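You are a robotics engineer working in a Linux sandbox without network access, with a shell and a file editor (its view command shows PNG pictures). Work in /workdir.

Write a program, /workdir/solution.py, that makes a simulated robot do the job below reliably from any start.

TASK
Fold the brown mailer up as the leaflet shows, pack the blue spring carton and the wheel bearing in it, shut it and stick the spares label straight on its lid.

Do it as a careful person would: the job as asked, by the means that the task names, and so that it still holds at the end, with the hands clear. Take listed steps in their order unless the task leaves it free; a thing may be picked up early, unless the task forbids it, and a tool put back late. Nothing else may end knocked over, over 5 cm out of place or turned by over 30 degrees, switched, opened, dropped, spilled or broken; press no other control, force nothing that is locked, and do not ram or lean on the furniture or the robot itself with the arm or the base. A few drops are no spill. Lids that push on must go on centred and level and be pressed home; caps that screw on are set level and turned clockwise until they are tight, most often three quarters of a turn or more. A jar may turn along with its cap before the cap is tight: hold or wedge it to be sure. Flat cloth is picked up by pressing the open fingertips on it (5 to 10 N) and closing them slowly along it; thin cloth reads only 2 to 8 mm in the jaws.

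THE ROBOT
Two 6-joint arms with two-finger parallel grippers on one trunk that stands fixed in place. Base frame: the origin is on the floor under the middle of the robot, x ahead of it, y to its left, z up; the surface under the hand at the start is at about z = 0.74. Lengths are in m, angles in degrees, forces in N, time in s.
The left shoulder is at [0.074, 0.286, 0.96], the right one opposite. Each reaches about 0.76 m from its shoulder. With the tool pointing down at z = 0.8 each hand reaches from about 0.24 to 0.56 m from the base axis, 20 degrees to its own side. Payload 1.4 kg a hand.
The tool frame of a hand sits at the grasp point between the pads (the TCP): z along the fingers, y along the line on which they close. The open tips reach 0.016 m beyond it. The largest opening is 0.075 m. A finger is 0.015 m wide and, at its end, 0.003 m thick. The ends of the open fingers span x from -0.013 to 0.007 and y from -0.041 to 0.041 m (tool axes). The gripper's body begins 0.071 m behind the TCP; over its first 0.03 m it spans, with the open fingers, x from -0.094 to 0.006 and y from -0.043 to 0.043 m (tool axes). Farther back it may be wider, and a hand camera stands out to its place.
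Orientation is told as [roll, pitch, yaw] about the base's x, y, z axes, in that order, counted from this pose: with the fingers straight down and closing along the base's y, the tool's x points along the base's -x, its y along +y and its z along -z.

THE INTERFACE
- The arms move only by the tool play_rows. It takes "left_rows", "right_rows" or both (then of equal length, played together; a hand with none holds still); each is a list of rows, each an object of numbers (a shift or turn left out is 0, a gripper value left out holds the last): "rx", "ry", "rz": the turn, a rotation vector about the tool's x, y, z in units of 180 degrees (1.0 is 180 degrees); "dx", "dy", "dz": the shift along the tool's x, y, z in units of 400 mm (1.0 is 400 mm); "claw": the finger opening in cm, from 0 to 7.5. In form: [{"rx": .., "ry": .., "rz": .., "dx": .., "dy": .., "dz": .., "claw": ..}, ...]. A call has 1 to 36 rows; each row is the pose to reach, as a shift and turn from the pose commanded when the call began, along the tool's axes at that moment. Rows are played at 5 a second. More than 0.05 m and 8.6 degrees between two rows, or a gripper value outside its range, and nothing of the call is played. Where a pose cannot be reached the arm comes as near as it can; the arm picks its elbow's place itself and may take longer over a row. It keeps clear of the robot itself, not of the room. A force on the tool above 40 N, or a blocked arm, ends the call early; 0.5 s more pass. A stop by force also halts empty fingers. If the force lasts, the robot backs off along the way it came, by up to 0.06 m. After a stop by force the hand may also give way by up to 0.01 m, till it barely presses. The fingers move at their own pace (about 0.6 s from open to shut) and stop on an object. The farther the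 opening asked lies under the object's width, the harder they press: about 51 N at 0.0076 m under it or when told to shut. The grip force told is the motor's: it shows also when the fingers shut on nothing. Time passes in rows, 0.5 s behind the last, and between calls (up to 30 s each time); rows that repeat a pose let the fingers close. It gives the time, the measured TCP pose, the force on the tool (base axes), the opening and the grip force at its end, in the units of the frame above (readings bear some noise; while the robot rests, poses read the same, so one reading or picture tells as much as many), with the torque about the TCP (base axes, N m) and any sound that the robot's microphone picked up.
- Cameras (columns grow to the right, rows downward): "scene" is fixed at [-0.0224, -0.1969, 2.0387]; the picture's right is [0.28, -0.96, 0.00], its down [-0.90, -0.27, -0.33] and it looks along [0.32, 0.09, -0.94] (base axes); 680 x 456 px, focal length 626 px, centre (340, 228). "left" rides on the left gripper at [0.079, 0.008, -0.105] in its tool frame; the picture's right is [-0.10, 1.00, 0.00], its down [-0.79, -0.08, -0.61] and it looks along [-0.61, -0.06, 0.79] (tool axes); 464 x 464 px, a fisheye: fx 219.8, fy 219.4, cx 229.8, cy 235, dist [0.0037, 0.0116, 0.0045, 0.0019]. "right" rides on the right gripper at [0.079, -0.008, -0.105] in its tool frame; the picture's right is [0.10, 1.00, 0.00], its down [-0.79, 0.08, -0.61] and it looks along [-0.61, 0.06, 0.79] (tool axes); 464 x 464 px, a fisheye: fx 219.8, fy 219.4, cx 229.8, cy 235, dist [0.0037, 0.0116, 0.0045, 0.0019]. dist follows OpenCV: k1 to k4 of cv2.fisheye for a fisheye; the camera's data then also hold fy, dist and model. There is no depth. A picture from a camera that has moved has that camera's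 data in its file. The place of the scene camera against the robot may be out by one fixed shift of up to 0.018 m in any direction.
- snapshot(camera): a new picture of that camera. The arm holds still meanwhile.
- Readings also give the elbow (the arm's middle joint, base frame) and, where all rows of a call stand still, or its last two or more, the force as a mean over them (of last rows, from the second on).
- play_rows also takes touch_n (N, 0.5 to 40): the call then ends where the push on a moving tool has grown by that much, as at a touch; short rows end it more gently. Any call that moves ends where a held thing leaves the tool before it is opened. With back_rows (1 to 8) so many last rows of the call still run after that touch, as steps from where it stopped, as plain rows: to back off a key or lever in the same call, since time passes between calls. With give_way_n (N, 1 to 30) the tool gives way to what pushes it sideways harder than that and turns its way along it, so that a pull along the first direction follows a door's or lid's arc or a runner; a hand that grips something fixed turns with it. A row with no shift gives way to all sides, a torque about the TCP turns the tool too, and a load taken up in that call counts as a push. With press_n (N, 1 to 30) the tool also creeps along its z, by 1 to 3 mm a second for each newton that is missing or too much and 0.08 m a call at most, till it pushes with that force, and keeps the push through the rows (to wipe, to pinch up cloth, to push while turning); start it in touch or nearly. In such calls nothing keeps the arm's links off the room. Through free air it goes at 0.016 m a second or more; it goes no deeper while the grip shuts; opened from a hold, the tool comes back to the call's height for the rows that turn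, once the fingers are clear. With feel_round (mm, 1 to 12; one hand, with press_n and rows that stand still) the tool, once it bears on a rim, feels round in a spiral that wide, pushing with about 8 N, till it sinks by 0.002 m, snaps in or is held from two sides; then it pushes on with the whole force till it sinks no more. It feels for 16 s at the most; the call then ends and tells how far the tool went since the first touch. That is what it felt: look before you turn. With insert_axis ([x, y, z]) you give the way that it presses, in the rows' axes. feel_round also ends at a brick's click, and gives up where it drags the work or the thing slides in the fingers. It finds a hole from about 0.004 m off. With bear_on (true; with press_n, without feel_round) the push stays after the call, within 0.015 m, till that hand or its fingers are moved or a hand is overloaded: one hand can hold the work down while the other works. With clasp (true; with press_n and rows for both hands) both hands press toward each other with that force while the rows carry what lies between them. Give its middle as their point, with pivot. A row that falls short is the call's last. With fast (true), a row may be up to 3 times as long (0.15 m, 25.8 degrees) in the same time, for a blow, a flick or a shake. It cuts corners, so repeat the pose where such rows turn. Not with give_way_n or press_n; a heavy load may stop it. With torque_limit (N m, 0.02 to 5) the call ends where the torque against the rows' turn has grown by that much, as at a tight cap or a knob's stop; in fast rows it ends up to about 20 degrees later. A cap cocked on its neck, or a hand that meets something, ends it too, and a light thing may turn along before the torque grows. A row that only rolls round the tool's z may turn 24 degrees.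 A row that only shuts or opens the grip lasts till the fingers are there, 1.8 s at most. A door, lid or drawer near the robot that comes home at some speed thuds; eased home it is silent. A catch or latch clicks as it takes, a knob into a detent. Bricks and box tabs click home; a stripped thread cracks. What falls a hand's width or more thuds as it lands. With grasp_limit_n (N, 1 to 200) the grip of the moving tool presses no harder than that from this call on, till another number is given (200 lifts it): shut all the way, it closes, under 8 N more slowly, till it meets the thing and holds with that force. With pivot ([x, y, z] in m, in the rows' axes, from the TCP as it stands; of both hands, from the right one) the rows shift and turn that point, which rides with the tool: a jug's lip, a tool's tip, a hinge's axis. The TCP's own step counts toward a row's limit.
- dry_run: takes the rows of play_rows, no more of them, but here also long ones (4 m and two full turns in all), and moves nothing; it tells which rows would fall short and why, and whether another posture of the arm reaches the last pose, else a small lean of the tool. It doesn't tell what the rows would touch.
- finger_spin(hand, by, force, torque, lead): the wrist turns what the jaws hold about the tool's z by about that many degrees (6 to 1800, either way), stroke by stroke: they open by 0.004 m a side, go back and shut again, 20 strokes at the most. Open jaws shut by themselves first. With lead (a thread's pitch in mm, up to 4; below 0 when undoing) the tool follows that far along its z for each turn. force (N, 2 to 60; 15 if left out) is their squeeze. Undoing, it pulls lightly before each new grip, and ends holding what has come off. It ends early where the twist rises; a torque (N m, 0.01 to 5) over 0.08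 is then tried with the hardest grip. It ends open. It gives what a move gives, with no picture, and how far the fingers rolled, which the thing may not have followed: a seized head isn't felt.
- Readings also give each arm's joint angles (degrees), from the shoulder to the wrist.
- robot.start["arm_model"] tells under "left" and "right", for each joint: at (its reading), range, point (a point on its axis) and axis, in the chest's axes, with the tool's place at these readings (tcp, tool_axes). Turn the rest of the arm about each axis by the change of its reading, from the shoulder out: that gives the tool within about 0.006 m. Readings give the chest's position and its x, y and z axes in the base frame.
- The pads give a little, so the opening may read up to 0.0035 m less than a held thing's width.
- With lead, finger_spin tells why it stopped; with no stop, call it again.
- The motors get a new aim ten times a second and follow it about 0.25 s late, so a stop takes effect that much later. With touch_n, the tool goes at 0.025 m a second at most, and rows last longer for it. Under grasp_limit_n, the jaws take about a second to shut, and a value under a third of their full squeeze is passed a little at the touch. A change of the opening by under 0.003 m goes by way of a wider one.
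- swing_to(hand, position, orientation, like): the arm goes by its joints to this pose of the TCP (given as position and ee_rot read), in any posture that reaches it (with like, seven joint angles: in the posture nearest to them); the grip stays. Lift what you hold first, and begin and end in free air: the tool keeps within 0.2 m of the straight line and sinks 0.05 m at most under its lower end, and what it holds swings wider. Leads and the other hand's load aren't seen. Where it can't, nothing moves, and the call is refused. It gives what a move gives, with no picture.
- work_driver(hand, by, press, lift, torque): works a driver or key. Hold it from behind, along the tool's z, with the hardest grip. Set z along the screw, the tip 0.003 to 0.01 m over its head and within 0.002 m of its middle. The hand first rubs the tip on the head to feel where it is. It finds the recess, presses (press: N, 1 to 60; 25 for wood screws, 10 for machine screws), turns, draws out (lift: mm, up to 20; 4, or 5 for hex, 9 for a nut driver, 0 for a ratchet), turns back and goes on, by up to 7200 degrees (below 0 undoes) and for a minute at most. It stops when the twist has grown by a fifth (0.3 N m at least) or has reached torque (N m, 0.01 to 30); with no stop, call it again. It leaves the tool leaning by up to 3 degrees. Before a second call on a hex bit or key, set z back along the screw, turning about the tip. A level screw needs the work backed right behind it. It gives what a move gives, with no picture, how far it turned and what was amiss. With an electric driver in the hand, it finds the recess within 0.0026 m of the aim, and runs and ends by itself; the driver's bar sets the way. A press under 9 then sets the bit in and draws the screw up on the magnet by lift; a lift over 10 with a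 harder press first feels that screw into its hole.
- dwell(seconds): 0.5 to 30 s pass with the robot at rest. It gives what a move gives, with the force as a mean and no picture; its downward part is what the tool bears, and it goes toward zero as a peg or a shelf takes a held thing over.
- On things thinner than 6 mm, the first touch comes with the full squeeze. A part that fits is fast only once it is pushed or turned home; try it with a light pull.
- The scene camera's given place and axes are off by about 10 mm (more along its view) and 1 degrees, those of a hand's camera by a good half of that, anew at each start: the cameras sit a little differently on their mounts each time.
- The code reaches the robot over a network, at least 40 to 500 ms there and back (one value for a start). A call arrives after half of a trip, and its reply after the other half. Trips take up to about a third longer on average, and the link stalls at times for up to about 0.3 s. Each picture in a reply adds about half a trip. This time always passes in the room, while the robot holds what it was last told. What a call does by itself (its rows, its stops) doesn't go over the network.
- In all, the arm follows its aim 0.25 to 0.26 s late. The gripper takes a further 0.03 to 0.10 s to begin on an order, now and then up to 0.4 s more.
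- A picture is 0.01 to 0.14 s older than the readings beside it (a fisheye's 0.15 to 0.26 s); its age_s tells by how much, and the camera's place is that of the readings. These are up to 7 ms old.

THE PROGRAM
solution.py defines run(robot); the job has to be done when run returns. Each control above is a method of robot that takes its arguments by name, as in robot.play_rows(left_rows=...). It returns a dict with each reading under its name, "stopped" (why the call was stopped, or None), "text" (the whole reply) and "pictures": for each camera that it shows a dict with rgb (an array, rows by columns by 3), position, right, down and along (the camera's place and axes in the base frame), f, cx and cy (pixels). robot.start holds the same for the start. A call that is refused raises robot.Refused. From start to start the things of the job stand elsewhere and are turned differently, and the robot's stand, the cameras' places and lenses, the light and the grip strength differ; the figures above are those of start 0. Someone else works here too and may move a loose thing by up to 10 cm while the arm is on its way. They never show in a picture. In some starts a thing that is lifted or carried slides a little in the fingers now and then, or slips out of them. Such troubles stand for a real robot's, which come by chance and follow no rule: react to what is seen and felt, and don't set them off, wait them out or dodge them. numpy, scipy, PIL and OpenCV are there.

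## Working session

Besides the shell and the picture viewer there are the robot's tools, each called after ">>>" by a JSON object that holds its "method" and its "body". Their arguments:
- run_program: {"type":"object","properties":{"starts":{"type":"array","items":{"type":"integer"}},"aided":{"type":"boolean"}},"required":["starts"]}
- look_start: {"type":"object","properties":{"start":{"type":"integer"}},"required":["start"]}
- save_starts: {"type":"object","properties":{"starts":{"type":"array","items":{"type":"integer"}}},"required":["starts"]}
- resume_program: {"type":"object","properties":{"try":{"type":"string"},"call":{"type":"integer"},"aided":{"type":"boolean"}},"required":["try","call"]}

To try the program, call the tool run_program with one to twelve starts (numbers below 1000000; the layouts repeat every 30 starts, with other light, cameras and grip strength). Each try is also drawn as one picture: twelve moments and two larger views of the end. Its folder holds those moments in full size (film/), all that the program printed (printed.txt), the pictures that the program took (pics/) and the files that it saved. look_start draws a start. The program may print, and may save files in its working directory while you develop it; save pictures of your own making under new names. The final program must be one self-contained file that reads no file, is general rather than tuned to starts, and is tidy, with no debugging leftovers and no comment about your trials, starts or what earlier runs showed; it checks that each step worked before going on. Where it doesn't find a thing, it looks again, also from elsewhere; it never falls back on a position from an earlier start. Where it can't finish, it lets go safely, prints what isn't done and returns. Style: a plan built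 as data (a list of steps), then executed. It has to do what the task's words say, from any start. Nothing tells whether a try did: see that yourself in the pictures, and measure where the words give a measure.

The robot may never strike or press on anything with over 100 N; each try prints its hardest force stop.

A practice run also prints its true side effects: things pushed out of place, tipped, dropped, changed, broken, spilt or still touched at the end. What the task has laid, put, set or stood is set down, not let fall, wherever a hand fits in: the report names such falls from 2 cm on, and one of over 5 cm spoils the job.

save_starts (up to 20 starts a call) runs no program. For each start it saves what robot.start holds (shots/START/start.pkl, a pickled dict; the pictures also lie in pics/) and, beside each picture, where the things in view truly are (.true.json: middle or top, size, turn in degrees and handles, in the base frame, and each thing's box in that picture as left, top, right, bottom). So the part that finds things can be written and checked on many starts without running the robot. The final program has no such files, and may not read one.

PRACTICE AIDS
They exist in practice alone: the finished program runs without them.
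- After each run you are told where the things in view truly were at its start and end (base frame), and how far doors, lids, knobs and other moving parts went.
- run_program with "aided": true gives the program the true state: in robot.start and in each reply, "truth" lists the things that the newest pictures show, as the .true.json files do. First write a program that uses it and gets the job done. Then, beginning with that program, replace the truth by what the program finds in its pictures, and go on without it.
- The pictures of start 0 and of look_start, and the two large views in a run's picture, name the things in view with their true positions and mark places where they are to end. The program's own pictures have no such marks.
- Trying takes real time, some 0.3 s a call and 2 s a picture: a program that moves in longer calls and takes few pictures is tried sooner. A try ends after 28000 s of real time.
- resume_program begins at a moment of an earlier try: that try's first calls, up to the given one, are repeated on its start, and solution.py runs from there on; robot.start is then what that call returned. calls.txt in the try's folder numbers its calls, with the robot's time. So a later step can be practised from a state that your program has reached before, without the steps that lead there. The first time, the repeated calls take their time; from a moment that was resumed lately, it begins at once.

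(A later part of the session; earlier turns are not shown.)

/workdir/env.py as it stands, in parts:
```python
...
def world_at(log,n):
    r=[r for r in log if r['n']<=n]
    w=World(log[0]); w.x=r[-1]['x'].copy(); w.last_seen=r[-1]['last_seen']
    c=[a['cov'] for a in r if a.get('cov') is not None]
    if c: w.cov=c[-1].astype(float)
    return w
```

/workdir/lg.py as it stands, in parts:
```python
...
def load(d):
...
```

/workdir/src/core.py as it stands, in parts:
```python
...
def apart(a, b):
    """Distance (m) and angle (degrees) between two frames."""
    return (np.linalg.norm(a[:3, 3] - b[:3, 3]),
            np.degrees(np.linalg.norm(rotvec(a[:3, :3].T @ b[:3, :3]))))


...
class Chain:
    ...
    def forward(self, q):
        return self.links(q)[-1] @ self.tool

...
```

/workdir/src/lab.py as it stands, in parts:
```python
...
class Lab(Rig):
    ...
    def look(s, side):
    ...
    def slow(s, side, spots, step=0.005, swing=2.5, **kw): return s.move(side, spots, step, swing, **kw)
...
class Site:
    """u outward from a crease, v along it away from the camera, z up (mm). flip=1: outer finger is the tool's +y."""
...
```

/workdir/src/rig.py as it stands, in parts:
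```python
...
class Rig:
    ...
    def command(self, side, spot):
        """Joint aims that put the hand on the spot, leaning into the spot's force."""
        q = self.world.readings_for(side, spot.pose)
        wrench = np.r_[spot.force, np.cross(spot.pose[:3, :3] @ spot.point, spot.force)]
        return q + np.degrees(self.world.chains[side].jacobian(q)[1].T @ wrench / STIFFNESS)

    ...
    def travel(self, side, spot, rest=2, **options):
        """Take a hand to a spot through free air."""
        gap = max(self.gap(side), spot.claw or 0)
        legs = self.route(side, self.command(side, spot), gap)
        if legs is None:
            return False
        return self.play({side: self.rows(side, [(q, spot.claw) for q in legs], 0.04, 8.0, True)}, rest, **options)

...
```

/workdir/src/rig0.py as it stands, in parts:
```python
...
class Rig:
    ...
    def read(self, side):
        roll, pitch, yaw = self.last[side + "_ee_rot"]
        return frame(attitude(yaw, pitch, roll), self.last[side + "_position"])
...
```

```bash
cd /workdir && cat src/rig.py src/lab.py src/x8.py
```

```text
# ---------------------------------------------------------- moving the hands

class Spot:
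    """Where a hand is to be, what it pushes with there, and how far it is open."""

    def __init__(self, pose, point=(0, 0, TIP), force=(0, 0, 0), claw=None):
        self.pose, self.point, self.force, self.claw = pose, np.asarray(point, float), np.asarray(force, float), claw


def other(side):
    return SIDES[1 - SIDES.index(side)]


class Rig:
    """The two arms and the cameras, commanded in true places."""

    def __init__(self, robot):
        self.robot, self.reply = robot, robot.start
        self.world = World(robot.start)
        self.aim = {s: self.joints(s) for s in SIDES}
        self.things = {}

    def joints(self, side):
        return self.world.chains[side].solve(tool_reading(self.reply, side))

    def tool(self, side):
        return self.world.true_tool(side, self.joints(side))

    def gap(self, side):
        return self.reply[side + "_finger_gap"]

    def command(self, side, spot):
        """Joint aims that put the hand on the spot, leaning into the spot's force."""
        q = self.world.readings_for(side, spot.pose)
        wrench = np.r_[spot.force, np.cross(spot.pose[:3, :3] @ spot.point, spot.force)]
        return q + np.degrees(self.world.chains[side].jacobian(q)[1].T @ wrench / STIFFNESS)

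    def balls(self, side, q=None, gap=None):
        q = self.joints(side) if q is None else q
        return arm_balls(self.world.chains[side], q, self.world.true_tool(side, q), self.gap(side) if gap is None else gap)

    def room(self, balls, mate, panels, working=False, spare=()):
        """The least distance from an arm to anything else, and to what. Working fingers may touch."""
        centres, radii = balls
        beyond = np.r_[HAND_FINGER == 0, np.ones(len(ARM_RADII), bool)] if working else slice(None)
        gaps = {b.name: (b.distance(centres) - radii)[beyond].min() for b in (TOP, *panels)}
        gaps.update({b.name: (b.distance(centres) - radii).min() for b in self.things.values()})
        gaps["trunk"] = (trunk_distance(centres) - radii)[:-4].min()
        gaps["other arm"] = (np.linalg.norm(centres[:, None] - mate[0], axis=-1) - radii[:, None] - mate[1]).min() - 0.01
        return min((gap, name) for name, gap in gaps.items() if name not in spare)

    def margin(self, side, spots, mate=None, panels=None, spare=()):
        """How well a hand can work at these spots (m of room, a joint's degree as 2 mm), and what limits it."""
        mate = self.balls(other(side)) if mate is None else mate
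        panels = panel_blocks(self.world.panels()) if panels is None else panels
        worst, gap, chain = (1.0, ""), self.gap(side), self.world.chains[side]
        for spot in spots:
            gap = gap if spot.claw is None else spot.claw
            q, aim = self.world.readings_for(side, spot.pose), self.command(side, spot)
            slack = np.minimum(chain.slack(q), chain.slack(aim)) - (0, 0, 12, 0, 10, 0)
            worst = min(worst, (slack.min() * 0.002, f"joint {slack.argmin() + 1}"),
                        self.room(self.balls(side, q, gap), mate, panels, True, spare))
            if spot.force.any():
                centres, radii = self.balls(side, aim, gap)
                worst = min(worst, ((trunk_distance(centres) - radii)[:-4].min(), "trunk"))
        return worst

    def rows(self, side, aims, step, swing, by_joints=False):
        """Rows through joint aims (each with its opening), at most step (m) and swing (degrees) apart."""
        chain, q, out = self.world.chains[side], self.aim[side], []
        for goal, claw in aims:
            goal = np.clip(goal, chain.limits[:, 0] + 1, chain.limits[:, 1] - 1)
            pose, end = chain.forward(q), chain.forward(goal)
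            count = max(1, int(np.ceil(max(np.divide(apart(pose, end), (step, swing))))))
            while True:
                shares = np.arange(1, count + 1) / count
                poses = [chain.forward(q + s * (goal - q)) if by_joints else blend(pose, end, s) for s in shares]
                if all(d < min(0.049, 1.2 * step) and a < 8.4 for d, a in map(apart, [pose] + poses, poses)):
                    break
                count += 1
            out += [(p, claw) for p in poses]
            q = goal
        return out

    def play(self, paths, rest=1, **options):
        """Play rows for one hand or both; tells whether all of them were reached."""
        count = max(map(len, paths.values())) + rest
        paths = {s: rows + rows[-1:] * (count - len(rows)) for s, rows in paths.items()}
        for first in range(0, count, 36):
            call = {}
            for side, rows in paths.items():
                call[side + "_rows"] = []
                for pose, claw in rows[first:first + 36]:
                    change = inverse(self.world.chains[side].forward(self.aim[side])) @ pose
                    values = (*change[:3, 3] / 0.4, *rotvec(change[:3, :3]) / np.pi)
                    row = dict(zip(("dx", "dy", "dz", "rx", "ry", "rz"), map(float, values)))
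                    call[side + "_rows"].append(row if claw is None else {**row, "claw": float(claw) * 100})
            self.reply = self.robot.play_rows(**call, **options)
            whole = True
            for side, rows in paths.items():
                short = self.reply["stopped"] or any(k.startswith(side + " hand out of reach") for k in self.reply)
                self.aim[side] = self.joints(side) if short else self.world.chains[side].solve(rows[first:first + 36][-1][0])
                whole = whole and not short
            if not whole:
                return False
        return True

    def path(self, side, spots, step=0.03, swing=7.0):
        return self.rows(side, [(self.command(side, s), s.claw) for s in spots], step, swing)

    def move(self, side, spots, step=0.03, swing=7.0, rest=1, **options):
        return self.play({side: self.path(side, spots, step, swing)}, rest, **options)

    def route(self, side, goal, gap):
        """Joint postures that lead a hand through free air to the goal, or None."""
        chain, start = self.world.chains[side], self.joints(side)
        mate, panels = self.balls(other(side)), panel_blocks(self.world.panels())

        def room(q):
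            return self.room(self.balls(side, q, gap), mate, panels)[0]

        ends = [(chain.forward(q), room(q)) for q in (start, goal)]

        def free(a, b):
            for share in np.linspace(0, 1, int(np.abs(b - a).max() / 3) + 2)[1:]:
                q = a + share * (b - a)
                need = min(0.03, *(r - 0.002 + 0.25 * apart(pose, chain.forward(q))[0] for pose, r in ends))
                if room(q) < need:
                    return False
            return True

        def raised(q, lift, draw):
            pose = chain.forward(q)
            q = chain.solve(frame(None, lift * UP - draw * pose[:3, 2]) @ pose)
            return np.clip(q, chain.limits[:, 0] + 4, chain.limits[:, 1] - 4)

        if free(start, goal):
            return [goal]
        ways = [(lift, draw) for lift in (0.0, 0.04, 0.09, 0.16, 0.24) for draw in (0.0, 0.05, 0.11)]
        outs = [q for q in (raised(start, *w) for w in ways) if free(start, q)]
        ins = [q for q in (raised(goal, *w) for w in ways) if free(q, goal)]
        home = chain.solve(parking(side))
        for via in ([], [raised((start + home) / 2, 0.1, 0)], [home]):
            for legs in sorted(([a, *via, b] for a in outs for b in ins),
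                               key=lambda legs: np.abs(np.diff([start, *legs, goal], axis=0)).sum())[:60]:
                if all(map(free, legs, legs[1:])):
                    return legs + [goal]
        return None

    def travel(self, side, spot, rest=2, **options):
        """Take a hand to a spot through free air."""
        gap = max(self.gap(side), spot.claw or 0)
        legs = self.route(side, self.command(side, spot), gap)
        if legs is None:
            return False
        return self.play({side: self.rows(side, [(q, spot.claw) for q in legs], 0.04, 8.0, True)}, rest, **options)

    def shoot(self, camera):
        shot = Shot(self.robot.snapshot(camera=camera)["pictures"][camera], camera, self.world)
        self.world.arrive(shot)
        return shot


def parking(side):
    sign = 1 if side == "left" else -1
    return frame(attitude(40 * sign, -15, 0), (0.33, 0.5 * sign, 0.96))


import os, pickle, re
START = int(re.search(r'start(\d+)', os.getcwd()).group(1)) if re.search(r'start(\d+)', os.getcwd()) else 0
V = START // 30
L, R = SIDES
TOE = (0.005, 0, TIP)
def cs(a): return np.cos(np.radians(a)), np.sin(np.radians(a))
class Fail(Exception): pass
class Spy:
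    def __init__(s, robot, lab): s.r, s.lab, s.start, s.Refused = robot, lab, robot.start, robot.Refused
    def __getattr__(s, name):
        def call(**kw):
            r = getattr(s.r, name)(**kw); s.lab.n += 1
            if name != 'dry_run': s.lab.log(name, r)
            if 'truth' in r: s.lab.truth = {t['name']: t for t in r['truth']}
            return r
        return call
class Lab(Rig):
    def __init__(s, robot, resume=None):
        s.n = 0; s.truth = {}; s.feed = True; s.strict = True
        if resume:
            d = pickle.load(open('/workdir/runs/%s/ck_%s.pkl' % resume, 'rb'))
            s.world = World(d['start']); s.world.__dict__.update({k: d[k] for k in ('x', 'cov', 'last_seen')})
            s.aim, s.n, s.reply, s.first = d['aim'], d['n'], d['reply'], d['start']; s.things = {k: Block(k, *v) for k, v in d['things'].items()}
            s.truth = {t['name']: t for t in s.reply.get('truth', [])}
        else:
            super().__init__(robot); s.first = robot.start
            s.truth = {t['name']: t for t in robot.start.get('truth', [])}
            for k in SIDES: s.world.see_fingertips(Shot(robot.start['pictures'][k], k, s.world))
            s.take_truth(True)
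        s.robot = Spy(robot, s); s.log('start', s.first)
    def check(s, name):
        w = s.world
        pickle.dump(dict(start=s.first, x=w.x, cov=w.cov, last_seen=w.last_seen, aim=s.aim, n=s.n, reply=s.reply, things={k: (b.pose, b.size) for k, b in s.things.items()}), open('ck_%s.pkl' % name, 'wb'))
        s.note('CHECK', name)
    def log(s, what, r):
        d = dict(r); d.update(what=what, n=s.n, x=s.world.x.copy(), cov=s.world.cov.astype('f4') if what == 'snapshot' else None, last_seen=dict(s.world.last_seen), aim=dict(s.aim))
        with open('log.pkl', 'ab') as f: pickle.dump(d, f)
    def note(s, *a):
        with open('notes.txt', 'a') as f: print(' '.join(' '.join(map(str, (s.n, *a))).split()).replace('[ ', '['), file=f)
    def ang(s, name):
        t = s.truth.get('brown mailer ' + name)
        return t['now'] if t else s.world.fold(name)
    def true_box(s):
        m = s.truth.get('brown mailer')
        if not m: return None
        A, B = [0j], [complex(*m['centre'][:2])]
        for n, p in (('front wall', (0, -56.5)), ('back wall', (0, 56.5)), ('left outer wall', (-93.3, 0)), ('right outer wall', (93.3, 0))):
            t = s.truth.get('brown mailer ' + n)
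            if t: A.append(complex(*p) / 1000); B.append(complex(*t['pivot'][:2]))
        A, B = np.array(A), np.array(B); z = ((B - B.mean()) * np.conj(A - A.mean())).sum() + 0.008 * np.exp(1j * np.radians(m['yaw'])); z /= abs(z); o = B.mean() - z * A.mean()
        return o.real, o.imag, np.degrees(np.angle(z))
    def take_truth(s, force=False):
        w = s.world; b = s.true_box()
        for n in BLANK.names[1:]:
            if 'brown mailer ' + n in s.truth: w.put_fold(n, s.ang(n), 0.3)
        if b and (force or np.hypot(*(w.x[PART['box']][:2] - b[:2])) > 0.002 or abs(wrap(w.x[PART['box']][5] - b[2])) > 1): w.put_box(*b, 0.001, 0.4)
        for k, n in (('carton', 'blue spring carton'), ('bearing', 'wheel bearing')):
            if n in s.truth: t = s.truth[n]; s.things[k] = Block(k, frame(turn(UP, t['yaw']), t['centre']), t['size'])
        if 'spares label' in s.truth and 'feeder' not in s.things:
            t = s.truth['spares label']; Rm = turn(UP, t['yaw']); s.things['feeder'] = Block('feeder', frame(Rm, np.array(t['centre']) + Rm @ (0, 0.038, -0.0375)), (0.12, 0.118, 0.075))
    def play(s, paths, rest=1, tag=None, **kw):
        ok = super().play(paths, rest, **kw)
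        for k in s.reply:
            if 'reach' in k or 'stopped ' in k: s.note('!!', k[:10], s.reply[k][:70])
        if s.feed: s.take_truth()
        if tag or not ok: s.state(tag, list(paths))
        if not ok and s.strict: raise Fail('short')
        return ok
    def move(s, side, spots, *a, spare=(), **kw):
        m = s.margin(side, spots, spare=spare)
        if m[0] < 0.001: s.note('TIGHT', side[0], '%.0f' % (m[0] * 1000), m[1])
        if m[0] < -0.004 and 'joint' in m[1] and s.strict: raise Fail('reach')
        return super().move(side, spots, *a, **kw)
    def travel(s, side, spot, *a, **kw):
        m = s.margin(side, [spot])
        if m[0] < 0.001: s.note('TIGHT goal', side[0], '%.0f' % (m[0] * 1000), m[1])
        if not super().travel(side, spot, *a, **kw): raise Fail('no route')
        return True
    def park(s, side, claw=None): s.travel(side, Spot(parking(side), claw=claw), rest=0)
    def dwell(s, t): s.reply = s.robot.dwell(seconds=t); s.take_truth(); s.state('dwell')
    def state(s, tag, sides=()):
        r, o, b = s.reply, [], inverse(s.world.box())
        for side in sides:
            o.append(side[0].upper() + str((carry(b @ s.tool(side), TOE) * 1000).round(0).astype(int)) + 'g%.0f/%.0f' % (r[side + '_finger_gap'] * 1000, r[side + '_gripper_force'])
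                     + 'F' + str((b[:3, :3] @ r.get(side + '_mean force', r[side + '_contact_force'])).round(0).astype(int)))
        seen = s.__dict__.setdefault('told', {})
        for n in BLANK.names[1:]:
            a = s.ang(n)
            if abs(a - seen.get(n, 0)) > 1.4: o.append('%s=%.0f' % (''.join(w[0] for w in n.split()), a)); seen[n] = a
        t = s.true_box()
        if t and (np.abs(np.subtract(t, seen.get('box', (0, 0, 0))) * (1000, 1000, 1.5)) > 2).any(): o.append('box %.0f %.0f %.0f' % (t[0] * 1000, t[1] * 1000, t[2])); seen['box'] = t
        if s.truth.get('brown mailer', {}).get('tilt', 0) > 1: o.append('tilt%d' % s.truth['brown mailer']['tilt'])
        for k in r:
            if 'sound' in k or 'heard' in k: o.append(str(r[k])[:60])
        s.note(tag, *o)
    def look(s, side):
        sh = s.shoot(side); w = s.world
        if s.feed: s.take_truth()
        before = w.x.copy(); x, cov, e, ok = follow_edges(w, sh)
        if ok.sum() > 25: w.absorb(x, cov)
        if side in SIDES:
            d = [(inverse(w.box(v)) @ w.true_tool(side, sh.joints, v, True))[:3, 3] for v in (before, x)]
            s.note('look', side[0], ok.sum(), len(ok), ((d[1] - d[0]) * 1000).round(0).astype(int))
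        return sh
    def slow(s, side, spots, step=0.005, swing=2.5, **kw): return s.move(side, spots, step, swing, **kw)
    def both(s, a, b, step=0.03, swing=7, **kw): return s.play({L: s.path(L, a, step, swing), R: s.path(R, b, step, swing)}, **kw)
    def up(s, side, dz, claw=None, back=0):
        T = s.tool(side); return Spot(frame(None, (dz * UP - back * T[:3, 2]) / 1000) @ T, claw=None if claw is None else claw / 1000)
class Site:
    """u outward from a crease, v along it away from the camera, z up (mm). flip=1: outer finger is the tool's +y."""
    def __init__(s, x, name, flip=None, pitch=-18, side=None):
        k = BLANK.index[name]; s.x, s.name, s.pitch, s.fixed = x, name, pitch, None
        s.g = flip if flip else int(np.sign((x.world.box()[:3, :3] @ BLANK.runs[k])[1]))
        left = s.g * BLANK.runs[k]; s.local = frame(np.c_[np.cross(left, UP), left, UP], BLANK.pivots[k] * (1, 1, 0))
    def freeze(s): s.fixed = s.x.world.box()
    def __call__(s, u, v, z, lean=0, pitch=None, yaw=0, finger=0, gap=0, force=(0, 0, 0), claw=None, toe=0.004, depth=TIP):
        F = (s.x.world.box() if s.fixed is None else s.fixed) @ s.local; g = s.g
        Rm = turn(UP, g * yaw) @ turn((1, 0, 0), -g * lean) @ turn((0, 1, 0), s.pitch if pitch is None else pitch) @ DOWN
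        point = np.array([toe, g * finger * gap / 2000, depth])
        return Spot(F @ frame(Rm, np.array([v, g * u, z]) / 1000 - Rm @ point), point, F[:3, :3] @ (force[1], g * force[0], force[2]), None if claw is None else claw / 1000)
    def on(s, th, r, v=0, lean=None, off=0, **kw):
        c, n = cs(th); return s(r * c + off * n, v, 1.5 + r * n - off * c, 90 - th if lean is None else lean, **kw)
def prise(x, side, S, v, edge, rolls, press=19, squeeze=15):
    inner = edge + 6 - 74
    def sp(dz, roll, g, f=0, claw=None): return S(inner, v, 3 + dz, -roll, finger=-1, gap=g, force=(0, 0, -f), claw=claw)
    x.travel(side, sp(14, -3.5, 74, claw=74)); x.look(side)
    x.slow(side, [sp(0, -3.5, 74), sp(0, -3.5, 74, press)], step=.006, tag='down')
    x.move(side, [sp(0, -3.5, 70, press, 0)], rest=4, grasp_limit_n=squeeze, tag='shut')
    for roll in rolls:
        x.slow(side, [sp(0, roll, x.gap(side) * 1000, np.interp(roll, (8, 45), (press, 14)))], step=.012, swing=5, rest=0, tag='roll%d' % roll)
        if x.gap(side) < 0.03: x.move(side, [x.up(side, 40, 74)]); raise Fail('prise')
    x.slow(side, [x.up(side, 3, 74), x.up(side, 3, 74, 12), x.up(side, 10, 74, 45)], step=.015, tag='open')
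def force_of(x, side, point=TOE):
    ch = x.world.chains[side]; q = x.joints(side); T, J = ch.jacobian(q); tau = np.radians(x.aim[side] - q) * STIFFNESS
    A = J[:3].T + np.cross(J[3:].T, T[:3, :3] @ point); W = 1 / np.array([.4, .6, .5, .08, .06, .06])
    return (x.world.box()[:3, :3].T @ np.linalg.lstsq(A * W[:, None], tau * W, rcond=None)[0]).round(1)
def run(robot):
    x = Lab(robot, RESUME(START) if 'RESUME' in globals() else None)
    try: job(x)
    except Fail as e: x.note('FAIL', e)
    x.look('scene')
FAKE=False
def job(x):
    x.park(R)
    n='tuck flap'; S=Site(x,n,pitch=-15); Ln=54
    prise(x,L,S,0,Ln,(8,17),press=21,squeeze=16)
    if FAKE: x.world.put_fold(n,6,1)
    H=Site(x,n,pitch=-24); G=30
    hold=lambda z,f=0:H(-95,0,z,-25,force=(0,0,-f),claw=0)
    x.travel(R,hold(14)); x.look(R); x.slow(R,[hold(3),hold(3,18)],tag='hold')
    low=lambda u,z,f=(0,0,0):S(u,0,z,52,finger=1,gap=G,claw=G,force=f)
    x.travel(L,low(Ln+14,14)); x.look(L)
    def stick(th,r=38,f=0):
        c,s=cs(th); return S.on(th,r,lean=52,off=2,finger=1,gap=G,force=(-f*s,0,f*c))
    x.slow(L,[low(Ln+10,2.5,(0,0,-2)),low(Ln-6,2.5,(-3,0,-2))],step=.005,tag='under')
    x.slow(L,[low(Ln-16,5,(-6,0,2))],step=.005,tag='in')
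    at=15
    for th in (45,70,90,110,130,150,170) if V==0 else (90,90,90,135,135):
        x.move(L,[stick(t,38,6) for t in np.linspace(at,th,int(abs(th-at)/12)+2)],step=.012,rest=2,tag='to%d'%th,spare=[n]); x.note(force_of(x,L))
        if V==1 and at>20: x.dwell(10)
        at=max(th-(50 if th<100 else 75),10)
        x.move(L,[stick(t) for t in np.linspace(th,at,5)],step=.015,rest=2,tag='back%d'%at,spare=[n]); x.note(force_of(x,L))
    x.move(L,[stick(45)],tag='clear',spare=[n]); x.dwell(25)
```

View /workdir/start0/pics/000_scene.png

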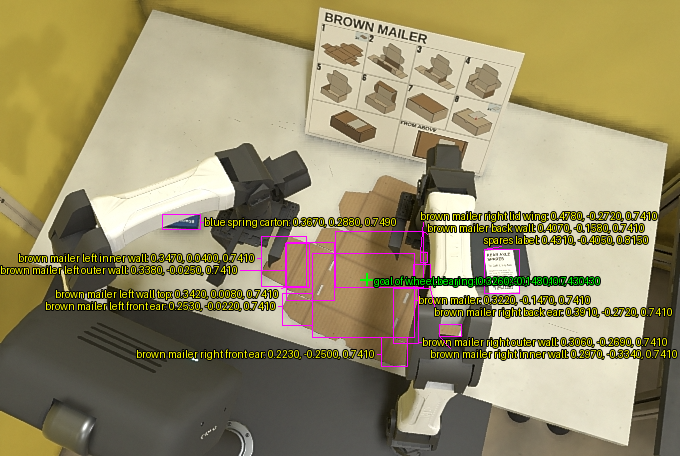

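```bash
cd /workdir && cat fake.py env.py mk.sh lg.py; ls v runs; cat runs/014_start35/notes.txt; cat shots/5/pics/*scene*.true.json | head -c 3500
```

```text
"""Offline dry run of solution.py: ideal arm, static truth, no pictures.  python fake.py START [run ck]"""
import sys,os,pickle,glob,json,numpy as np
st=int(sys.argv[1]); d='/workdir/v/fake_start%d'%st; os.makedirs(d,exist_ok=True)
for f in glob.glob(d+'/*'): os.remove(f)
os.chdir(d); G={}; exec(compile(open('/workdir/solution.py').read(),'solution','exec'),G); globals().update(G)
start=pickle.load(open('/workdir/shots/%d/start.pkl'%(st%30),'rb')); T={}
for a in glob.glob('/workdir/shots/%d/**/*.true.json'%(st%30),recursive=True):
    j=json.load(open(a)); j=j if isinstance(j,list) else j.get('things',j)
    for t in j: T[t['name']]=t
start['truth']=list(T.values())
class Robot:
    Refused=Exception
    def __init__(s): s.start=start; s.r=None; s.t=0
    def play_rows(s,**kw):
        x=LAB[0]; r=dict(x.reply); r.pop('truth',None); r['stopped']=None
        for side in SIDES:
            rows=kw.get(side+'_rows')
            if not rows: continue
            a=rows[-1]; P=x.world.chains[side].forward(x.aim[side])@nudge(np.array([a['dx']*.4,a['dy']*.4,a['dz']*.4,a['rx']*np.pi,a['ry']*np.pi,a['rz']*np.pi]))
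            P=x.world.chains[side].forward(LAST.get(side,x.world.chains[side].solve(P)))
            r[side+'_position']=P[:3,3]; r[side+'_ee_rot']=Rotation.from_matrix(P[:3,:3]@DOWN).as_euler('xyz',degrees=True)
            c=[b['claw'] for b in rows if 'claw' in b]
            if c: r[side+'_finger_gap']=c[-1]/100 if c[-1]>0 or 'grasp_limit_n' not in kw or kw['grasp_limit_n']>20 else 0.065
            if c and c[-1]==0 and 'grasp_limit_n' not in kw and .06<x.gap(side)<.07: r[side+'_finger_gap']=x.gap(side)
        s.t+=.2*len(kw.get('left_rows') or kw['right_rows'])+.8
        return r
    def dwell(s,seconds): return LAB[0].reply
    def dry_run(s,**kw): return {'text':''}
LAB=[]; LAST={}
o=Lab.__init__
def init(s,*a): o(s,*a); LAB.append(s); s.truth={}
Lab.__init__=init; Lab.look=lambda s,k:None; Lab.shoot=lambda s,k:None; Lab.log=lambda *a:None; Lab.state=lambda s,tag,*a:s.note(tag,*[k[0] for k in (a[0] if a else ())]) if '-v' in sys.argv else None
c=Rig.command
def command(s,side,spot): LAST[side]=s.world.readings_for(side,spot.pose); return c(s,side,spot)
Rig.command=command; G['FAKE']=True
rb=Robot(); G['run'](rb); print(open('notes.txt').read() if os.path.exists('notes.txt') else '', 'sim s ~',round(rb.t),'calls',LAB[0].n)
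import os,sys,pickle,re,numpy as np
np.set_printoptions(suppress=True,linewidth=200,precision=4)
for n in open('/workdir/mk.sh').read().split():
    pass
MODS=re.search(r'MODS="([^"]*)"',open('/workdir/mk.sh').read()).group(1).split()
for m in MODS: exec(compile(open('/workdir/src/%s.py'%m).read(),m,'exec'))
from lg import load
def world_at(log,n):
    r=[r for r in log if r['n']<=n]
    w=World(log[0]); w.x=r[-1]['x'].copy(); w.last_seen=r[-1]['last_seen']
    c=[a['cov'] for a in r if a.get('cov') is not None]
    if c: w.cov=c[-1].astype(float)
    return w
MODS="core tips mailer world sight clear rig lab"
cd /workdir; for m in $MODS "$@"; do cat src/$m.py; done > solution.py; python -m py_compile solution.py
import pickle,sys,glob,numpy as np
np.set_printoptions(suppress=True,linewidth=200,precision=4)
def load(d):
    if not d.startswith('runs/'): d='runs/'+d
    out=[]
    with open(d+'/log.pkl','rb') as f:
        while True:
            try: out.append(pickle.load(f))
            except EOFError: break
    return out
runs:
003_start15
004_start12
004_start16
004_start6
004_start7
005_start37
005_start67
005_start7
005_start97
006_start107
006_start17
006_start47
006_start77
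007_start107
007_start17
007_start47
007_start77
008_start47
008_start7
009_start5
009_start7
010_start3
010_start33
010_start63
011_start3
011_start33
012_start35
012_start5
013_start35
013_start5
014_start35
014_start5

v:
a.png
b.png
cal.pkl
fake_start35
fake_start5
m0.png
m12.png
m18.png
m24.png
m6.png
med.npy
3 look l 117 160 [2 2 -1]
4 down L[-4 251 -1]g75/0F[-1 -2 19] box 385 5 9
5 shut L[-5 247 -1]g65/13F[0 -1 20] box 384 8 9
6 roll8 L[-3 244 5]g65/13F[0 1 19] tf=13
7 roll17 L[-2 245 10]g56/6F[2 0 13] tf=24
8 open L[-13 236 58]g74/0F[0 0 0] tf=6
8 TIGHT goal r 1 other arm
10 look r 107 160 [5 -19 -10]
11 !! right hand row 1 (row 1: the arm would meet the other arm; short by 0.005 m and 1
11 hold R[3 107 6]g0/36F[-1 -1 0]
11 FAIL short
{"time_s": 0.0, "things": [{"name": "brown mailer", "centre": [0.385, 0.005, 0.741], "size": [0.186, 0.113, 0.003], "yaw": 9.0, "tilt": 0, "foot_top_z": [0.74, 0.743], "box": [315, 185, 418, 290]}, {"name": "blue spring carton", "centre": [0.534, 0.252, 0.749], "size": [0.085, 0.045, 0.019], "yaw": 119.0, "tilt": 0, "foot_top_z": [0.74, 0.759], "box": [198, 205, 243, 253]}, {"name": "brown mailer inside", "top": [0.384, 0.008, 0.743], "size": [0.142, 0.086], "yaw": 9.0}, {"name": "wheel bearing", "centre": [0.501, 0.423, 0.748], "size": [0.047, 0.046, 0.017], "yaw": -44.0, "tilt": 0, "foot_top_z": [0.74, 0.757], "box": [133, 272, 160, 298]}, {"name": "spares label", "centre": [0.414, -0.232, 0.815], "size": [0.06, 0.09, 0.0], "yaw": -107.0, "tilt": 0, "foot_top_z": [0.814, 0.816]}, {"name": "brown mailer left front ear", "centre": [0.285, -0.097, 0.741], "handles": [[0.265, -0.097, 0.741]], "moves": "turns", "axis": [-0.16, 0.99, 0.0], "pivot": [0.31, -0.095, 0.741], "now": -0.0, "shut_open": [90.0, 0.0], "box": [419, 237, 451, 272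]}, {"name": "brown mailer left outer wall", "centre": [0.263, -0.015, 0.741], "moves": "turns", "axis": [-0.16, 0.99, 0.0], "pivot": [0.292, -0.01, 0.741], "now": -0.0, "shut_open": [90.0, 0.0], "box": [374, 255, 439, 315]}, {"name": "brown mailer left wall top", "centre": [0.231, -0.02, 0.741], "moves": "turns", "axis": [-0.16, 0.99, 0.0], "pivot": [0.234, -0.02, 0.741], "now": -0.0, "shut_open": [90.0, 0.0], "box": [395, 280, 439, 316]}, {"name": "brown mailer left inner wall", "centre": [0.199, -0.025, 0.741], "handles": [[0.178, -0.029, 0.741]], "moves": "turns", "axis": [-0.16, 0.99, 0.0], "pivot": [0.228, -0.021, 0.741], "now": -0.0, "shut_open": [90.0, 0.0], "box": [397, 282, 458, 339]}, {"name": "brown mailer front wall", "centre": [0.398, -0.08, 0.741], "moves": "turns", "axis": [-0.99, -0.16, 0.0], "pivot": [0.394, -0.051, 0.741], "now": 0.0, "shut_open": [90.0, 0.0], "box": [360, 170, 440, 254]}, {"name": "brown mailer left back ear", "centre": [0.258, 0.07, 0.741], "handles": [[0.239, 0.063, 0.741]], "moves": "turns", "axis": [-0.16, 0.99, 0.0], "pivot": [0.282, 0.076, 0.741], "now": 0.0, "shut_open": [90.0, 0.0], "box": [350, 290, 388, 324]}, {"name": "label feeder", "centre": [0.45, -0.243, 0.777], "size": [0.12, 0.118, 0.075], "yaw": -107.0, "tilt": 0, "foot_top_z": [0.74, 0.815]}, {"name": "brown mailer back wall", "centre": [0.371, 0.09, 0.741], "moves": "turns", "axis": [0.99, 0.16, 0.0], "pivot": [0.376, 0.06, 0.741], "now": -0.0, "shut_open": [90.0, 0.0], "box": [292, 219, 373, 308]}, {"name": "brown mailer tuck flap", "centre": [0.345, 0.253, 0.741], "handles": [[0.342, 0.27, 0.741]], "moves": "turns", "axis": [0.99, 0.16, 0.0], "pivot": [0.349, 0.227, 0.741], "now": -0.0, "shut_open": [90.0, 0.0], "box": [233, 274, 298, 351]}, {"name": "brown mailer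 right front ear", "centre": [0.511, -0.061, 0.741], "handles": [[0.53, -0.054, 0.741]], "moves": "turns", "axis": [0.16, -0.99, 0.0], "pivot": [0.487, -0.067, 0.741], "now": -0.0, "shut_open": [90.0, 0.0], "box": [347, 157, 382, 185]}, {"name": "brown mailer left lid wing", "centre": [0.255, 0.157, 0.741], "handles": [[0.233, 0.165, 0.741]], "moves": "turns", "axis": [-0.16, 0.99, 0.0], "pivot": [0.277, 0.158, 0.741], "now": 0.0, "shut_open": [90.0, 0.0], "box": [303, 306, 348, 354]}]}
```

```bash
cd /workdir && python - <<'E'
s=open('src/x8.py').read()
a="""    x.travel(R,hold(14)); x.look(R); x.slow(R,[hold(3),hold(3,18)],tag='hold')
"""
s=s.replace(a,'')
s=s.replace("    x.travel(L,low(Ln+14,14)); x.look(L)\n","    x.travel(L,low(Ln+14,14)); x.look(L)\n"+a)
s=s.replace("H(-95,0,z,-25,","H(-92,0,z,-38,")
open('src/x8.py','w').write(s)
s=open('src/rig.py').read()
s=s.replace("mate[1]).min() - 0.01","mate[1]).min() - 0.022")
open('src/rig.py','w').write(s)
E
sh mk.sh x8; python fake.py 5; python fake.py 35
```

```text
13 [0. -4.3 4.3]
14 [0. -0. -0.]
15 [-0. -5.7 2.3]
16 [-0. 0. -0.]
17 [-0.1 -6.1 0.4]
18 [0. -0. -0.]
19 [-0.1 -5.7 -1.6]
20 [0. -0. -0.]
21 [-0.1 -4.7 -3.4]
22 [0. -0. -0.]
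23 [-0.1 -3.1 -4.7]
24 [0. -0. -0.]
25 [-0.1 -1.1 -5.5]
26 [0. -0. -0.]
 sim s ~ 77 calls 28
13 [-0.1 -6.1 0.4]
14 [0. -0. -0.]
15 [-0.1 -6.1 0.4]
17 [0. -0. -0.]
18 [-0.1 -6.1 0.4]
20 [0. -0. -0.]
21 [-0.1 -4.3 -3.7]
23 [0. -0. -0.]
24 [-0.1 -4.3 -3.7]
26 [0. -0. -0.]
 sim s ~ 66 calls 28
```

>>> {"method": "run_program", "body": {"starts": [5,35], "aided": true}}

```text
start 5: the program ran to its end; ended at 41 s after 14 calls; force stops 0; side effects: none; picture: runs/015_start5/film.png
truly, at the start (base frame, m): brown mailer middle [0.385, 0.005, 0.741], turned 9.0 degrees; blue spring carton middle [0.534, 0.252, 0.749], turned 119.0 degrees; brown mailer inside top [0.384, 0.008, 0.743], turned 9.0 degrees; wheel bearing middle [0.501, 0.423, 0.748], turned -44.0 degrees; spares label middle [0.414, -0.232, 0.815], turned -107.0 degrees; brown mailer left front ear middle [0.285, -0.097, 0.741], turned to -0.0 degrees (shut 90.0, open 0.0); brown mailer left outer wall middle [0.263, -0.015, 0.741], turned to -0.0 degrees (shut 90.0, open 0.0); brown mailer left wall top middle [0.231, -0.02, 0.741], turned to -0.0 degrees (shut 90.0, open 0.0); brown mailer left inner wall middle [0.199, -0.025, 0.741], turned to -0.0 degrees (shut 90.0, open 0.0); brown mailer front wall middle [0.398, -0.08, 0.741], turned to 0.0 degrees (shut 90.0, open 0.0); brown mailer left back ear middle [0.258, 0.07, 0.741], turned to 0.0 degrees (shut 90.0, open 0.0); label feeder middle [0.45, -0.243, 0.777], turned -107.0 degrees; brown mailer back wall middle [0.371, 0.09, 0.741], turned to -0.0 degrees (shut 90.0, open 0.0); brown mailer tuck flap middle [0.345, 0.253, 0.741], turned to -0.0 degrees (shut 90.0, open 0.0); brown mailer right front ear middle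 [0.511, -0.061, 0.741], turned to -0.0 degrees (shut 90.0, open 0.0); brown mailer left lid wing middle [0.255, 0.157, 0.741], turned to 0.0 degrees (shut 90.0, open 0.0)
truly, at the end (base frame, m): brown mailer middle [0.382, 0.004, 0.742], turned 9.0 degrees; blue spring carton middle [0.534, 0.252, 0.749], turned 119.0 degrees; brown mailer inside top [0.381, 0.008, 0.743], turned 9.0 degrees; wheel bearing middle [0.501, 0.423, 0.748], turned -44.0 degrees; spares label middle [0.414, -0.232, 0.815], turned -107.0 degrees; brown mailer back wall middle [0.368, 0.089, 0.742], turned to -0.0 degrees (shut 90.0, open 0.0); brown mailer lid middle [0.354, 0.172, 0.742], turned to 0.0 degrees (shut 90.0, open 0.0); brown mailer tuck flap middle [0.341, 0.251, 0.744], turned to 6.2 degrees (shut 90.0, open 0.0); brown mailer right lid wing middle [0.456, 0.19, 0.742], turned to 0.2 degrees (shut 90.0, open 0.0); brown mailer left lid wing middle [0.252, 0.156, 0.742], turned to 0.2 degrees (shut 90.0, open 0.0); brown mailer right back ear middle [0.481, 0.106, 0.742], turned to 0.1 degrees (shut 90.0, open 0.0); brown mailer left back ear middle [0.255, 0.069, 0.742], turned to 0.1 degrees (shut 90.0, open 0.0); brown mailer right outer wall middle [0.503, 0.024, 0.742], turned to 0.0 degrees (shut 90.0, open 0.0); brown mailer left outer wall middle [0.261, -0.016, 0.742], turned to 0.1 degrees (shut 90.0, open 0.0); brown mailer right wall top middle [0.536, 0.029, 0.742], turned to 0.0 degrees (shut 90.0, open 0.0); brown mailer left wall top middle [0.228, -0.022, 0.742], turned to -0.0 degrees (shut 90.0, open 0.0)
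truly, parts that move: brown mailer left front ear turns from 90 (shut) to 0 (open) degrees: -0 at the start, -0 to -0 on the way, -0 at the end; brown mailer left outer wall turns from 90 (shut) to 0 (open) degrees: -0 at the start, -0 to 0.1 on the way, 0.1 at the end; brown mailer left wall top turns from 90 (shut) to 0 (open) degrees: -0 at the start, -0 to -0 on the way, -0 at the end; brown mailer left inner wall turns from 90 (shut) to 0 (open) degrees: -0 at the start, -0 to -0 on the way, -0 at the end; brown mailer front wall turns from 90 (shut) to 0 (open) degrees: 0 at the start, 0 to 0 on the way, 0 at the end; brown mailer left back ear turns from 90 (shut) to 0 (open) degrees: 0 at the start, 0 to 0.1 on the way, 0.1 at the end; brown mailer back wall turns from 90 (shut) to 0 (open) degrees: -0 at the start, -0 to -0 on the way, -0 at the end; brown mailer tuck flap turns from 90 (shut) to 0 (open) degrees: -0 at the start, -0 to 23.8 on the way, 6.2 at the end

start 35: the program ran to its end; ended at 38 s after 14 calls; force stops 0; side effects: none; picture: runs/015_start35/film.png
truly, at the start (base frame, m): brown mailer middle [0.385, 0.005, 0.741], turned 9.0 degrees; blue spring carton middle [0.534, 0.252, 0.749], turned 119.0 degrees; brown mailer inside top [0.384, 0.008, 0.743], turned 9.0 degrees; wheel bearing middle [0.501, 0.423, 0.748], turned -44.0 degrees; spares label middle [0.414, -0.232, 0.815], turned -107.0 degrees; brown mailer left outer wall middle [0.263, -0.015, 0.741], turned to -0.0 degrees (shut 90.0, open 0.0); brown mailer left front ear middle [0.285, -0.097, 0.741], turned to -0.0 degrees (shut 90.0, open 0.0); brown mailer left wall top middle [0.231, -0.02, 0.741], turned to -0.0 degrees (shut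 90.0, open 0.0); brown mailer left inner wall middle [0.199, -0.025, 0.741], turned to -0.0 degrees (shut 90.0, open 0.0); brown mailer front wall middle [0.398, -0.08, 0.741], turned to 0.0 degrees (shut 90.0, open 0.0); brown mailer left back ear middle [0.258, 0.07, 0.741], turned to 0.0 degrees (shut 90.0, open 0.0); brown mailer left lid wing middle [0.255, 0.157, 0.741], turned to 0.0 degrees (shut 90.0, open 0.0); brown mailer lid middle [0.357, 0.173, 0.741], turned to -0.0 degrees (shut 90.0, open 0.0); brown mailer tuck flap middle [0.345, 0.253, 0.741], turned to -0.0 degrees (shut 90.0, open 0.0); brown mailer back wall middle [0.371, 0.09, 0.741], turned to -0.0 degrees (shut 90.0, open 0.0); brown mailer right lid wing middle [0.46, 0.19, 0.741], turned to 0.0 degrees (shut 90.0, open 0.0)
truly, at the end (base frame, m): brown mailer middle [0.382, 0.005, 0.742], turned 9.0 degrees; blue spring carton middle [0.534, 0.252, 0.749], turned 119.0 degrees; brown mailer inside top [0.381, 0.009, 0.743], turned 9.0 degrees; wheel bearing middle [0.501, 0.423, 0.748], turned -44.0 degrees; spares label middle [0.414, -0.232, 0.815], turned -107.0 degrees; brown mailer back wall middle [0.368, 0.09, 0.742], turned to -0.0 degrees (shut 90.0, open 0.0); brown mailer lid middle [0.354, 0.173, 0.741], turned to 0.0 degrees (shut 90.0, open 0.0); brown mailer tuck flap middle [0.341, 0.253, 0.744], turned to 6.2 degrees (shut 90.0, open 0.0); brown mailer right lid wing middle [0.456, 0.191, 0.742], turned to 0.1 degrees (shut 90.0, open 0.0); brown mailer right back ear middle [0.481, 0.107, 0.742], turned to 0.1 degrees (shut 90.0, open 0.0); brown mailer left lid wing middle [0.252, 0.157, 0.742], turned to 0.2 degrees (shut 90.0, open 0.0); brown mailer left back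 ear middle [0.255, 0.07, 0.742], turned to 0.1 degrees (shut 90.0, open 0.0); brown mailer right outer wall middle [0.503, 0.025, 0.742], turned to 0.0 degrees (shut 90.0, open 0.0); brown mailer left outer wall middle [0.261, -0.015, 0.742], turned to -0.0 degrees (shut 90.0, open 0.0); brown mailer right wall top middle [0.536, 0.031, 0.742], turned to 0.0 degrees (shut 90.0, open 0.0); brown mailer left wall top middle [0.228, -0.021, 0.742], turned to -0.0 degrees (shut 90.0, open 0.0)
truly, parts that move: brown mailer left outer wall turns from 90 (shut) to 0 (open) degrees: -0 at the start, -0 to -0 on the way, -0 at the end; brown mailer left front ear turns from 90 (shut) to 0 (open) degrees: -0 at the start, -0 to -0 on the way, -0 at the end; brown mailer left wall top turns from 90 (shut) to 0 (open) degrees: -0 at the start, -0 to -0 on the way, -0 at the end; brown mailer left inner wall turns from 90 (shut) to 0 (open) degrees: -0 at the start, -0 to -0 on the way, -0 at the end; brown mailer front wall turns from 90 (shut) to 0 (open) degrees: 0 at the start, 0 to 0 on the way, 0 at the end; brown mailer left back ear turns from 90 (shut) to 0 (open) degrees: 0 at the start, 0 to 0.1 on the way, 0.1 at the end; brown mailer left lid wing turns from 90 (shut) to 0 (open) degrees: 0 at the start, 0 to 0.2 on the way, 0.2 at the end; brown mailer lid turns from 90 (shut) to 0 (open) degrees: -0 at the start, -0 to -0 on the way, 0 at the end
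```

```bash
cd /workdir && cat runs/015_start5/notes.txt; cat runs/015_start35/notes.txt | tail -5; tail -5 runs/015_start5/calls.txt
```

```text
3 look l 119 161 [3 3 -1]
4 down L[-5 251 -1]g75/0F[1 -2 20] box 385 5 9
5 shut L[-4 247 -1]g67/13F[1 -1 20] box 384 8 9
6 roll8 L[-4 244 5]g66/13F[0 3 19] tf=12
7 roll17 L[-4 243 10]g60/8F[0 2 17] tf=24
8 open L[-13 236 60]g74/0F[0 0 -1] tf=6
10 look l 155 187 [1 -4 1]
12 look r 105 175 [7 -18 -13]
13 !! stopped in the arm was blocked (hand on something outside); the commanded pose is
13 hold R[2 139 11]g0/35F[1 0 0] box 382 4 9
13 FAIL short
10 look l 109 187 [0 -6 5]
12 look r 78 155 [4 -16 -12]
13 !! stopped in the arm was blocked (hand on something outside); the commanded pose is
13 hold R[3 137 10]g0/39F[-1 -1 1] box 382 5 9
13 FAIL short
10 24.1 s snapshot
11 30.6 s play_rows
12 31.0 s snapshot
13 39.9 s play_rows
14 40.3 s snapshot
```

View /workdir/runs/015_start5/film.png

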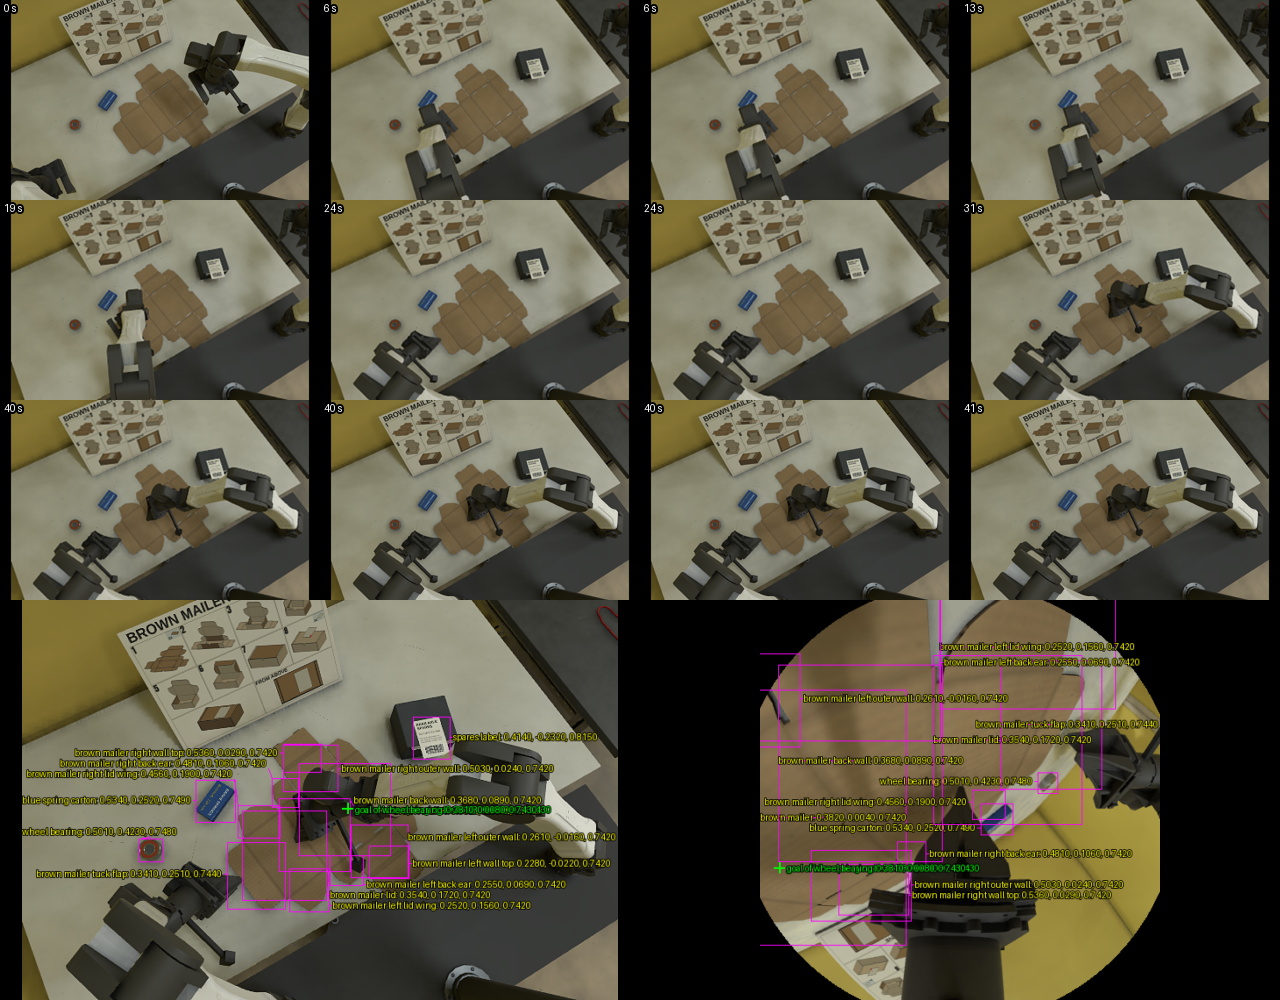

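```bash
cd /workdir && python - <<'E'
from env import *
log=load('015_start5')
r=[a for a in log if a['n']==13][0]
print(r['text'])
E
grep -h -B0 "!!" runs/*/notes.txt | cut -c1-120 | sort | uniq -c | sort -rn | head -20
```

```text
t: 39.9
left_position: [0.3336, 0.2962, 0.7756]
left_ee_rot: [-52.2, -10.0, 19.4]
left_contact_force: [0.0, -1.2, -0.3]
left_wrist_torque: [0.02, 0.01, 0.03]
left_finger_gap: 0.0299
left_gripper_force: 0.1
left_joint angles: [-26.9, 33.5, 0.0, 132.1, 14.1, 37.1, -12.2]
left_elbow: [0.2048, 0.3748, 1.179]
right_position: [0.352, 0.1473, 0.7783]
right_ee_rot: [45.2, -22.5, -4.5]
right_contact_force: [0.5, 0.1, -0.3]
right_wrist_torque: [0.07, -0.04, 0.02]
right_finger_gap: 0.0002
right_gripper_force: 34.9
right_joint angles: [49.8, 46.3, 0.0, 106.4, -21.1, 78.8, 49.9]
right_elbow: [0.1975, -0.1399, 1.144]
right joints allow a turn about the tool's z of: [60.0, -170.0]
chest position: [-0.0, -0.0, 0.9601]
chest axes: [[1.0, 0.0, 0.0], [0.0, 1.0, 0.0], [0.0, 0.0, 1.0]]
stops so far: 1
stopped in row 36 (right hand): the arm was blocked (hand on something outside); the commanded pose is now the measured one
     97 --
      3 4 !! left hand out of reach, approached as far as the arm can row 1 (row 1: the arm would meet the robot's body; short b
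      3 11 !! left hand out of reach, approached as far as the arm can row 1 (row 1: the arm would meet the robot's body; short 
      2 7 !! left hand out of reach, approached as far as the arm can row 7 (row 7: the arm would meet the robot's body; short b
      2 15 !! left hand out of reach, approached as far as the arm can row 5 (row 5: the arm would meet the robot's body; short 
      2 13 !! stopped in the arm was blocked (hand on something outside); the commanded pose is
      2 1 !! left hand out of reach, approached as far as the arm can row 12 (row 12: the arm would meet the robot's body; short
      1 9 !! stopped in r the force on the tool passed its limit at 40 N (the readings are from after the stop); the
      1 9 !! right hand row 20 (row 20: the arm would meet the other arm; short by 0.013 m and
      1 8 !! left hand row 3 (row 3: the arm would meet the other arm; short by 0.014 m and 1.0 degrees
      1 8 !! left hand row 2 (row 2: the arm would meet the other arm; short by 0.012 m and 0.0 degrees
      1 8 !! left hand row 2 (row 2: joint 6 at its end (1 is at the shoulder); short by 0.001 m and 8.
      1 76 !! stopped in the force on the tool passed its limit at 40 N (the readings are from after the
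      1 75 !! left hand row 1 (row 1: the arm would meet the robot's body; short by 0.025 m and 4.0 degr
      1 74 !! left hand row 21 (row 21: the arm would meet the robot's body; short by 0.008 m and 2.0 de
      1 7 !! left hand row 3 (row 3: the arm would meet the other arm; short by 0.008 m and 3.0 degrees
      1 7 !! left hand out of reach, approached as far as the arm can row 6 (row 6: the arm would meet the robot's body; short b
      1 58 !! left hand ou row 2 (row 2: joint 4 at its end (1 is at the shoulder); short by 0.006 m and 1.0 degrees)
      1 57 !! stopped in the force on the tool passed its limit at 43 N (the readings are from after the
      1 57 !! left hand ou row 7 (row 7: joint 4 at its end (1 is at the shoulder); short by 0.004 m and 5.0 degrees)
```

```bash
cd /workdir && python - <<'E'
from env import *
log=load('015_start5')
w=world_at(log,12)
class X(Rig):
    def __init__(s): s.world=w
x=X()
for lean in (0,-15,-25,-38):
  for pitch in (0,-24):
    H=Site(x,'tuck flap',pitch=pitch)
    a=H(-92,0,3,lean); b=H(-92,0,3,lean,force=(0,0,-18))
    ch=w.chains[R]; qa,qb=x.command(R,a),x.command(R,b)
    print(lean,pitch,apart(ch.forward(qa),ch.forward(qb)),(qb-qa).round(1))
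E
```

```text
0 0 (np.float64(0.06973677513682675), np.float64(6.314022215237045)) [-0.   6.2  2.8 -3.6  3.4 -0. ]
0 -24 (np.float64(0.09876167374158196), np.float64(14.702542120181446)) [-0.   6.6  3.6  4.3 -2.2 -0. ]
-15 0 (np.float64(0.09065533769244176), np.float64(12.312894003736377)) [-0.   6.6  3.3  0.5  6.8 -1.3]
-15 -24 (np.float64(0.12266349164343013), np.float64(20.133280356879226)) [-0.   6.6  3.9  9.3  1.2 -1.3]
-25 0 (np.float64(0.10169750292927142), np.float64(15.278609294080036)) [-0.   6.5  3.4  2.8  9.  -2.1]
-25 -24 (np.float64(0.13757892284966688), np.float64(23.16270941036404)) [-0.   6.6  4.  12.2  3.2 -2.1]
-38 0 (np.float64(0.11330976448366148), np.float64(18.106846579438006)) [-0.   6.4  3.4  5.3 11.4 -3.1]
-38 -24 (np.float64(0.1514042290750112), np.float64(26.001818792104885)) [-0.   6.6  4.  15.1  5.3 -3.1]
```

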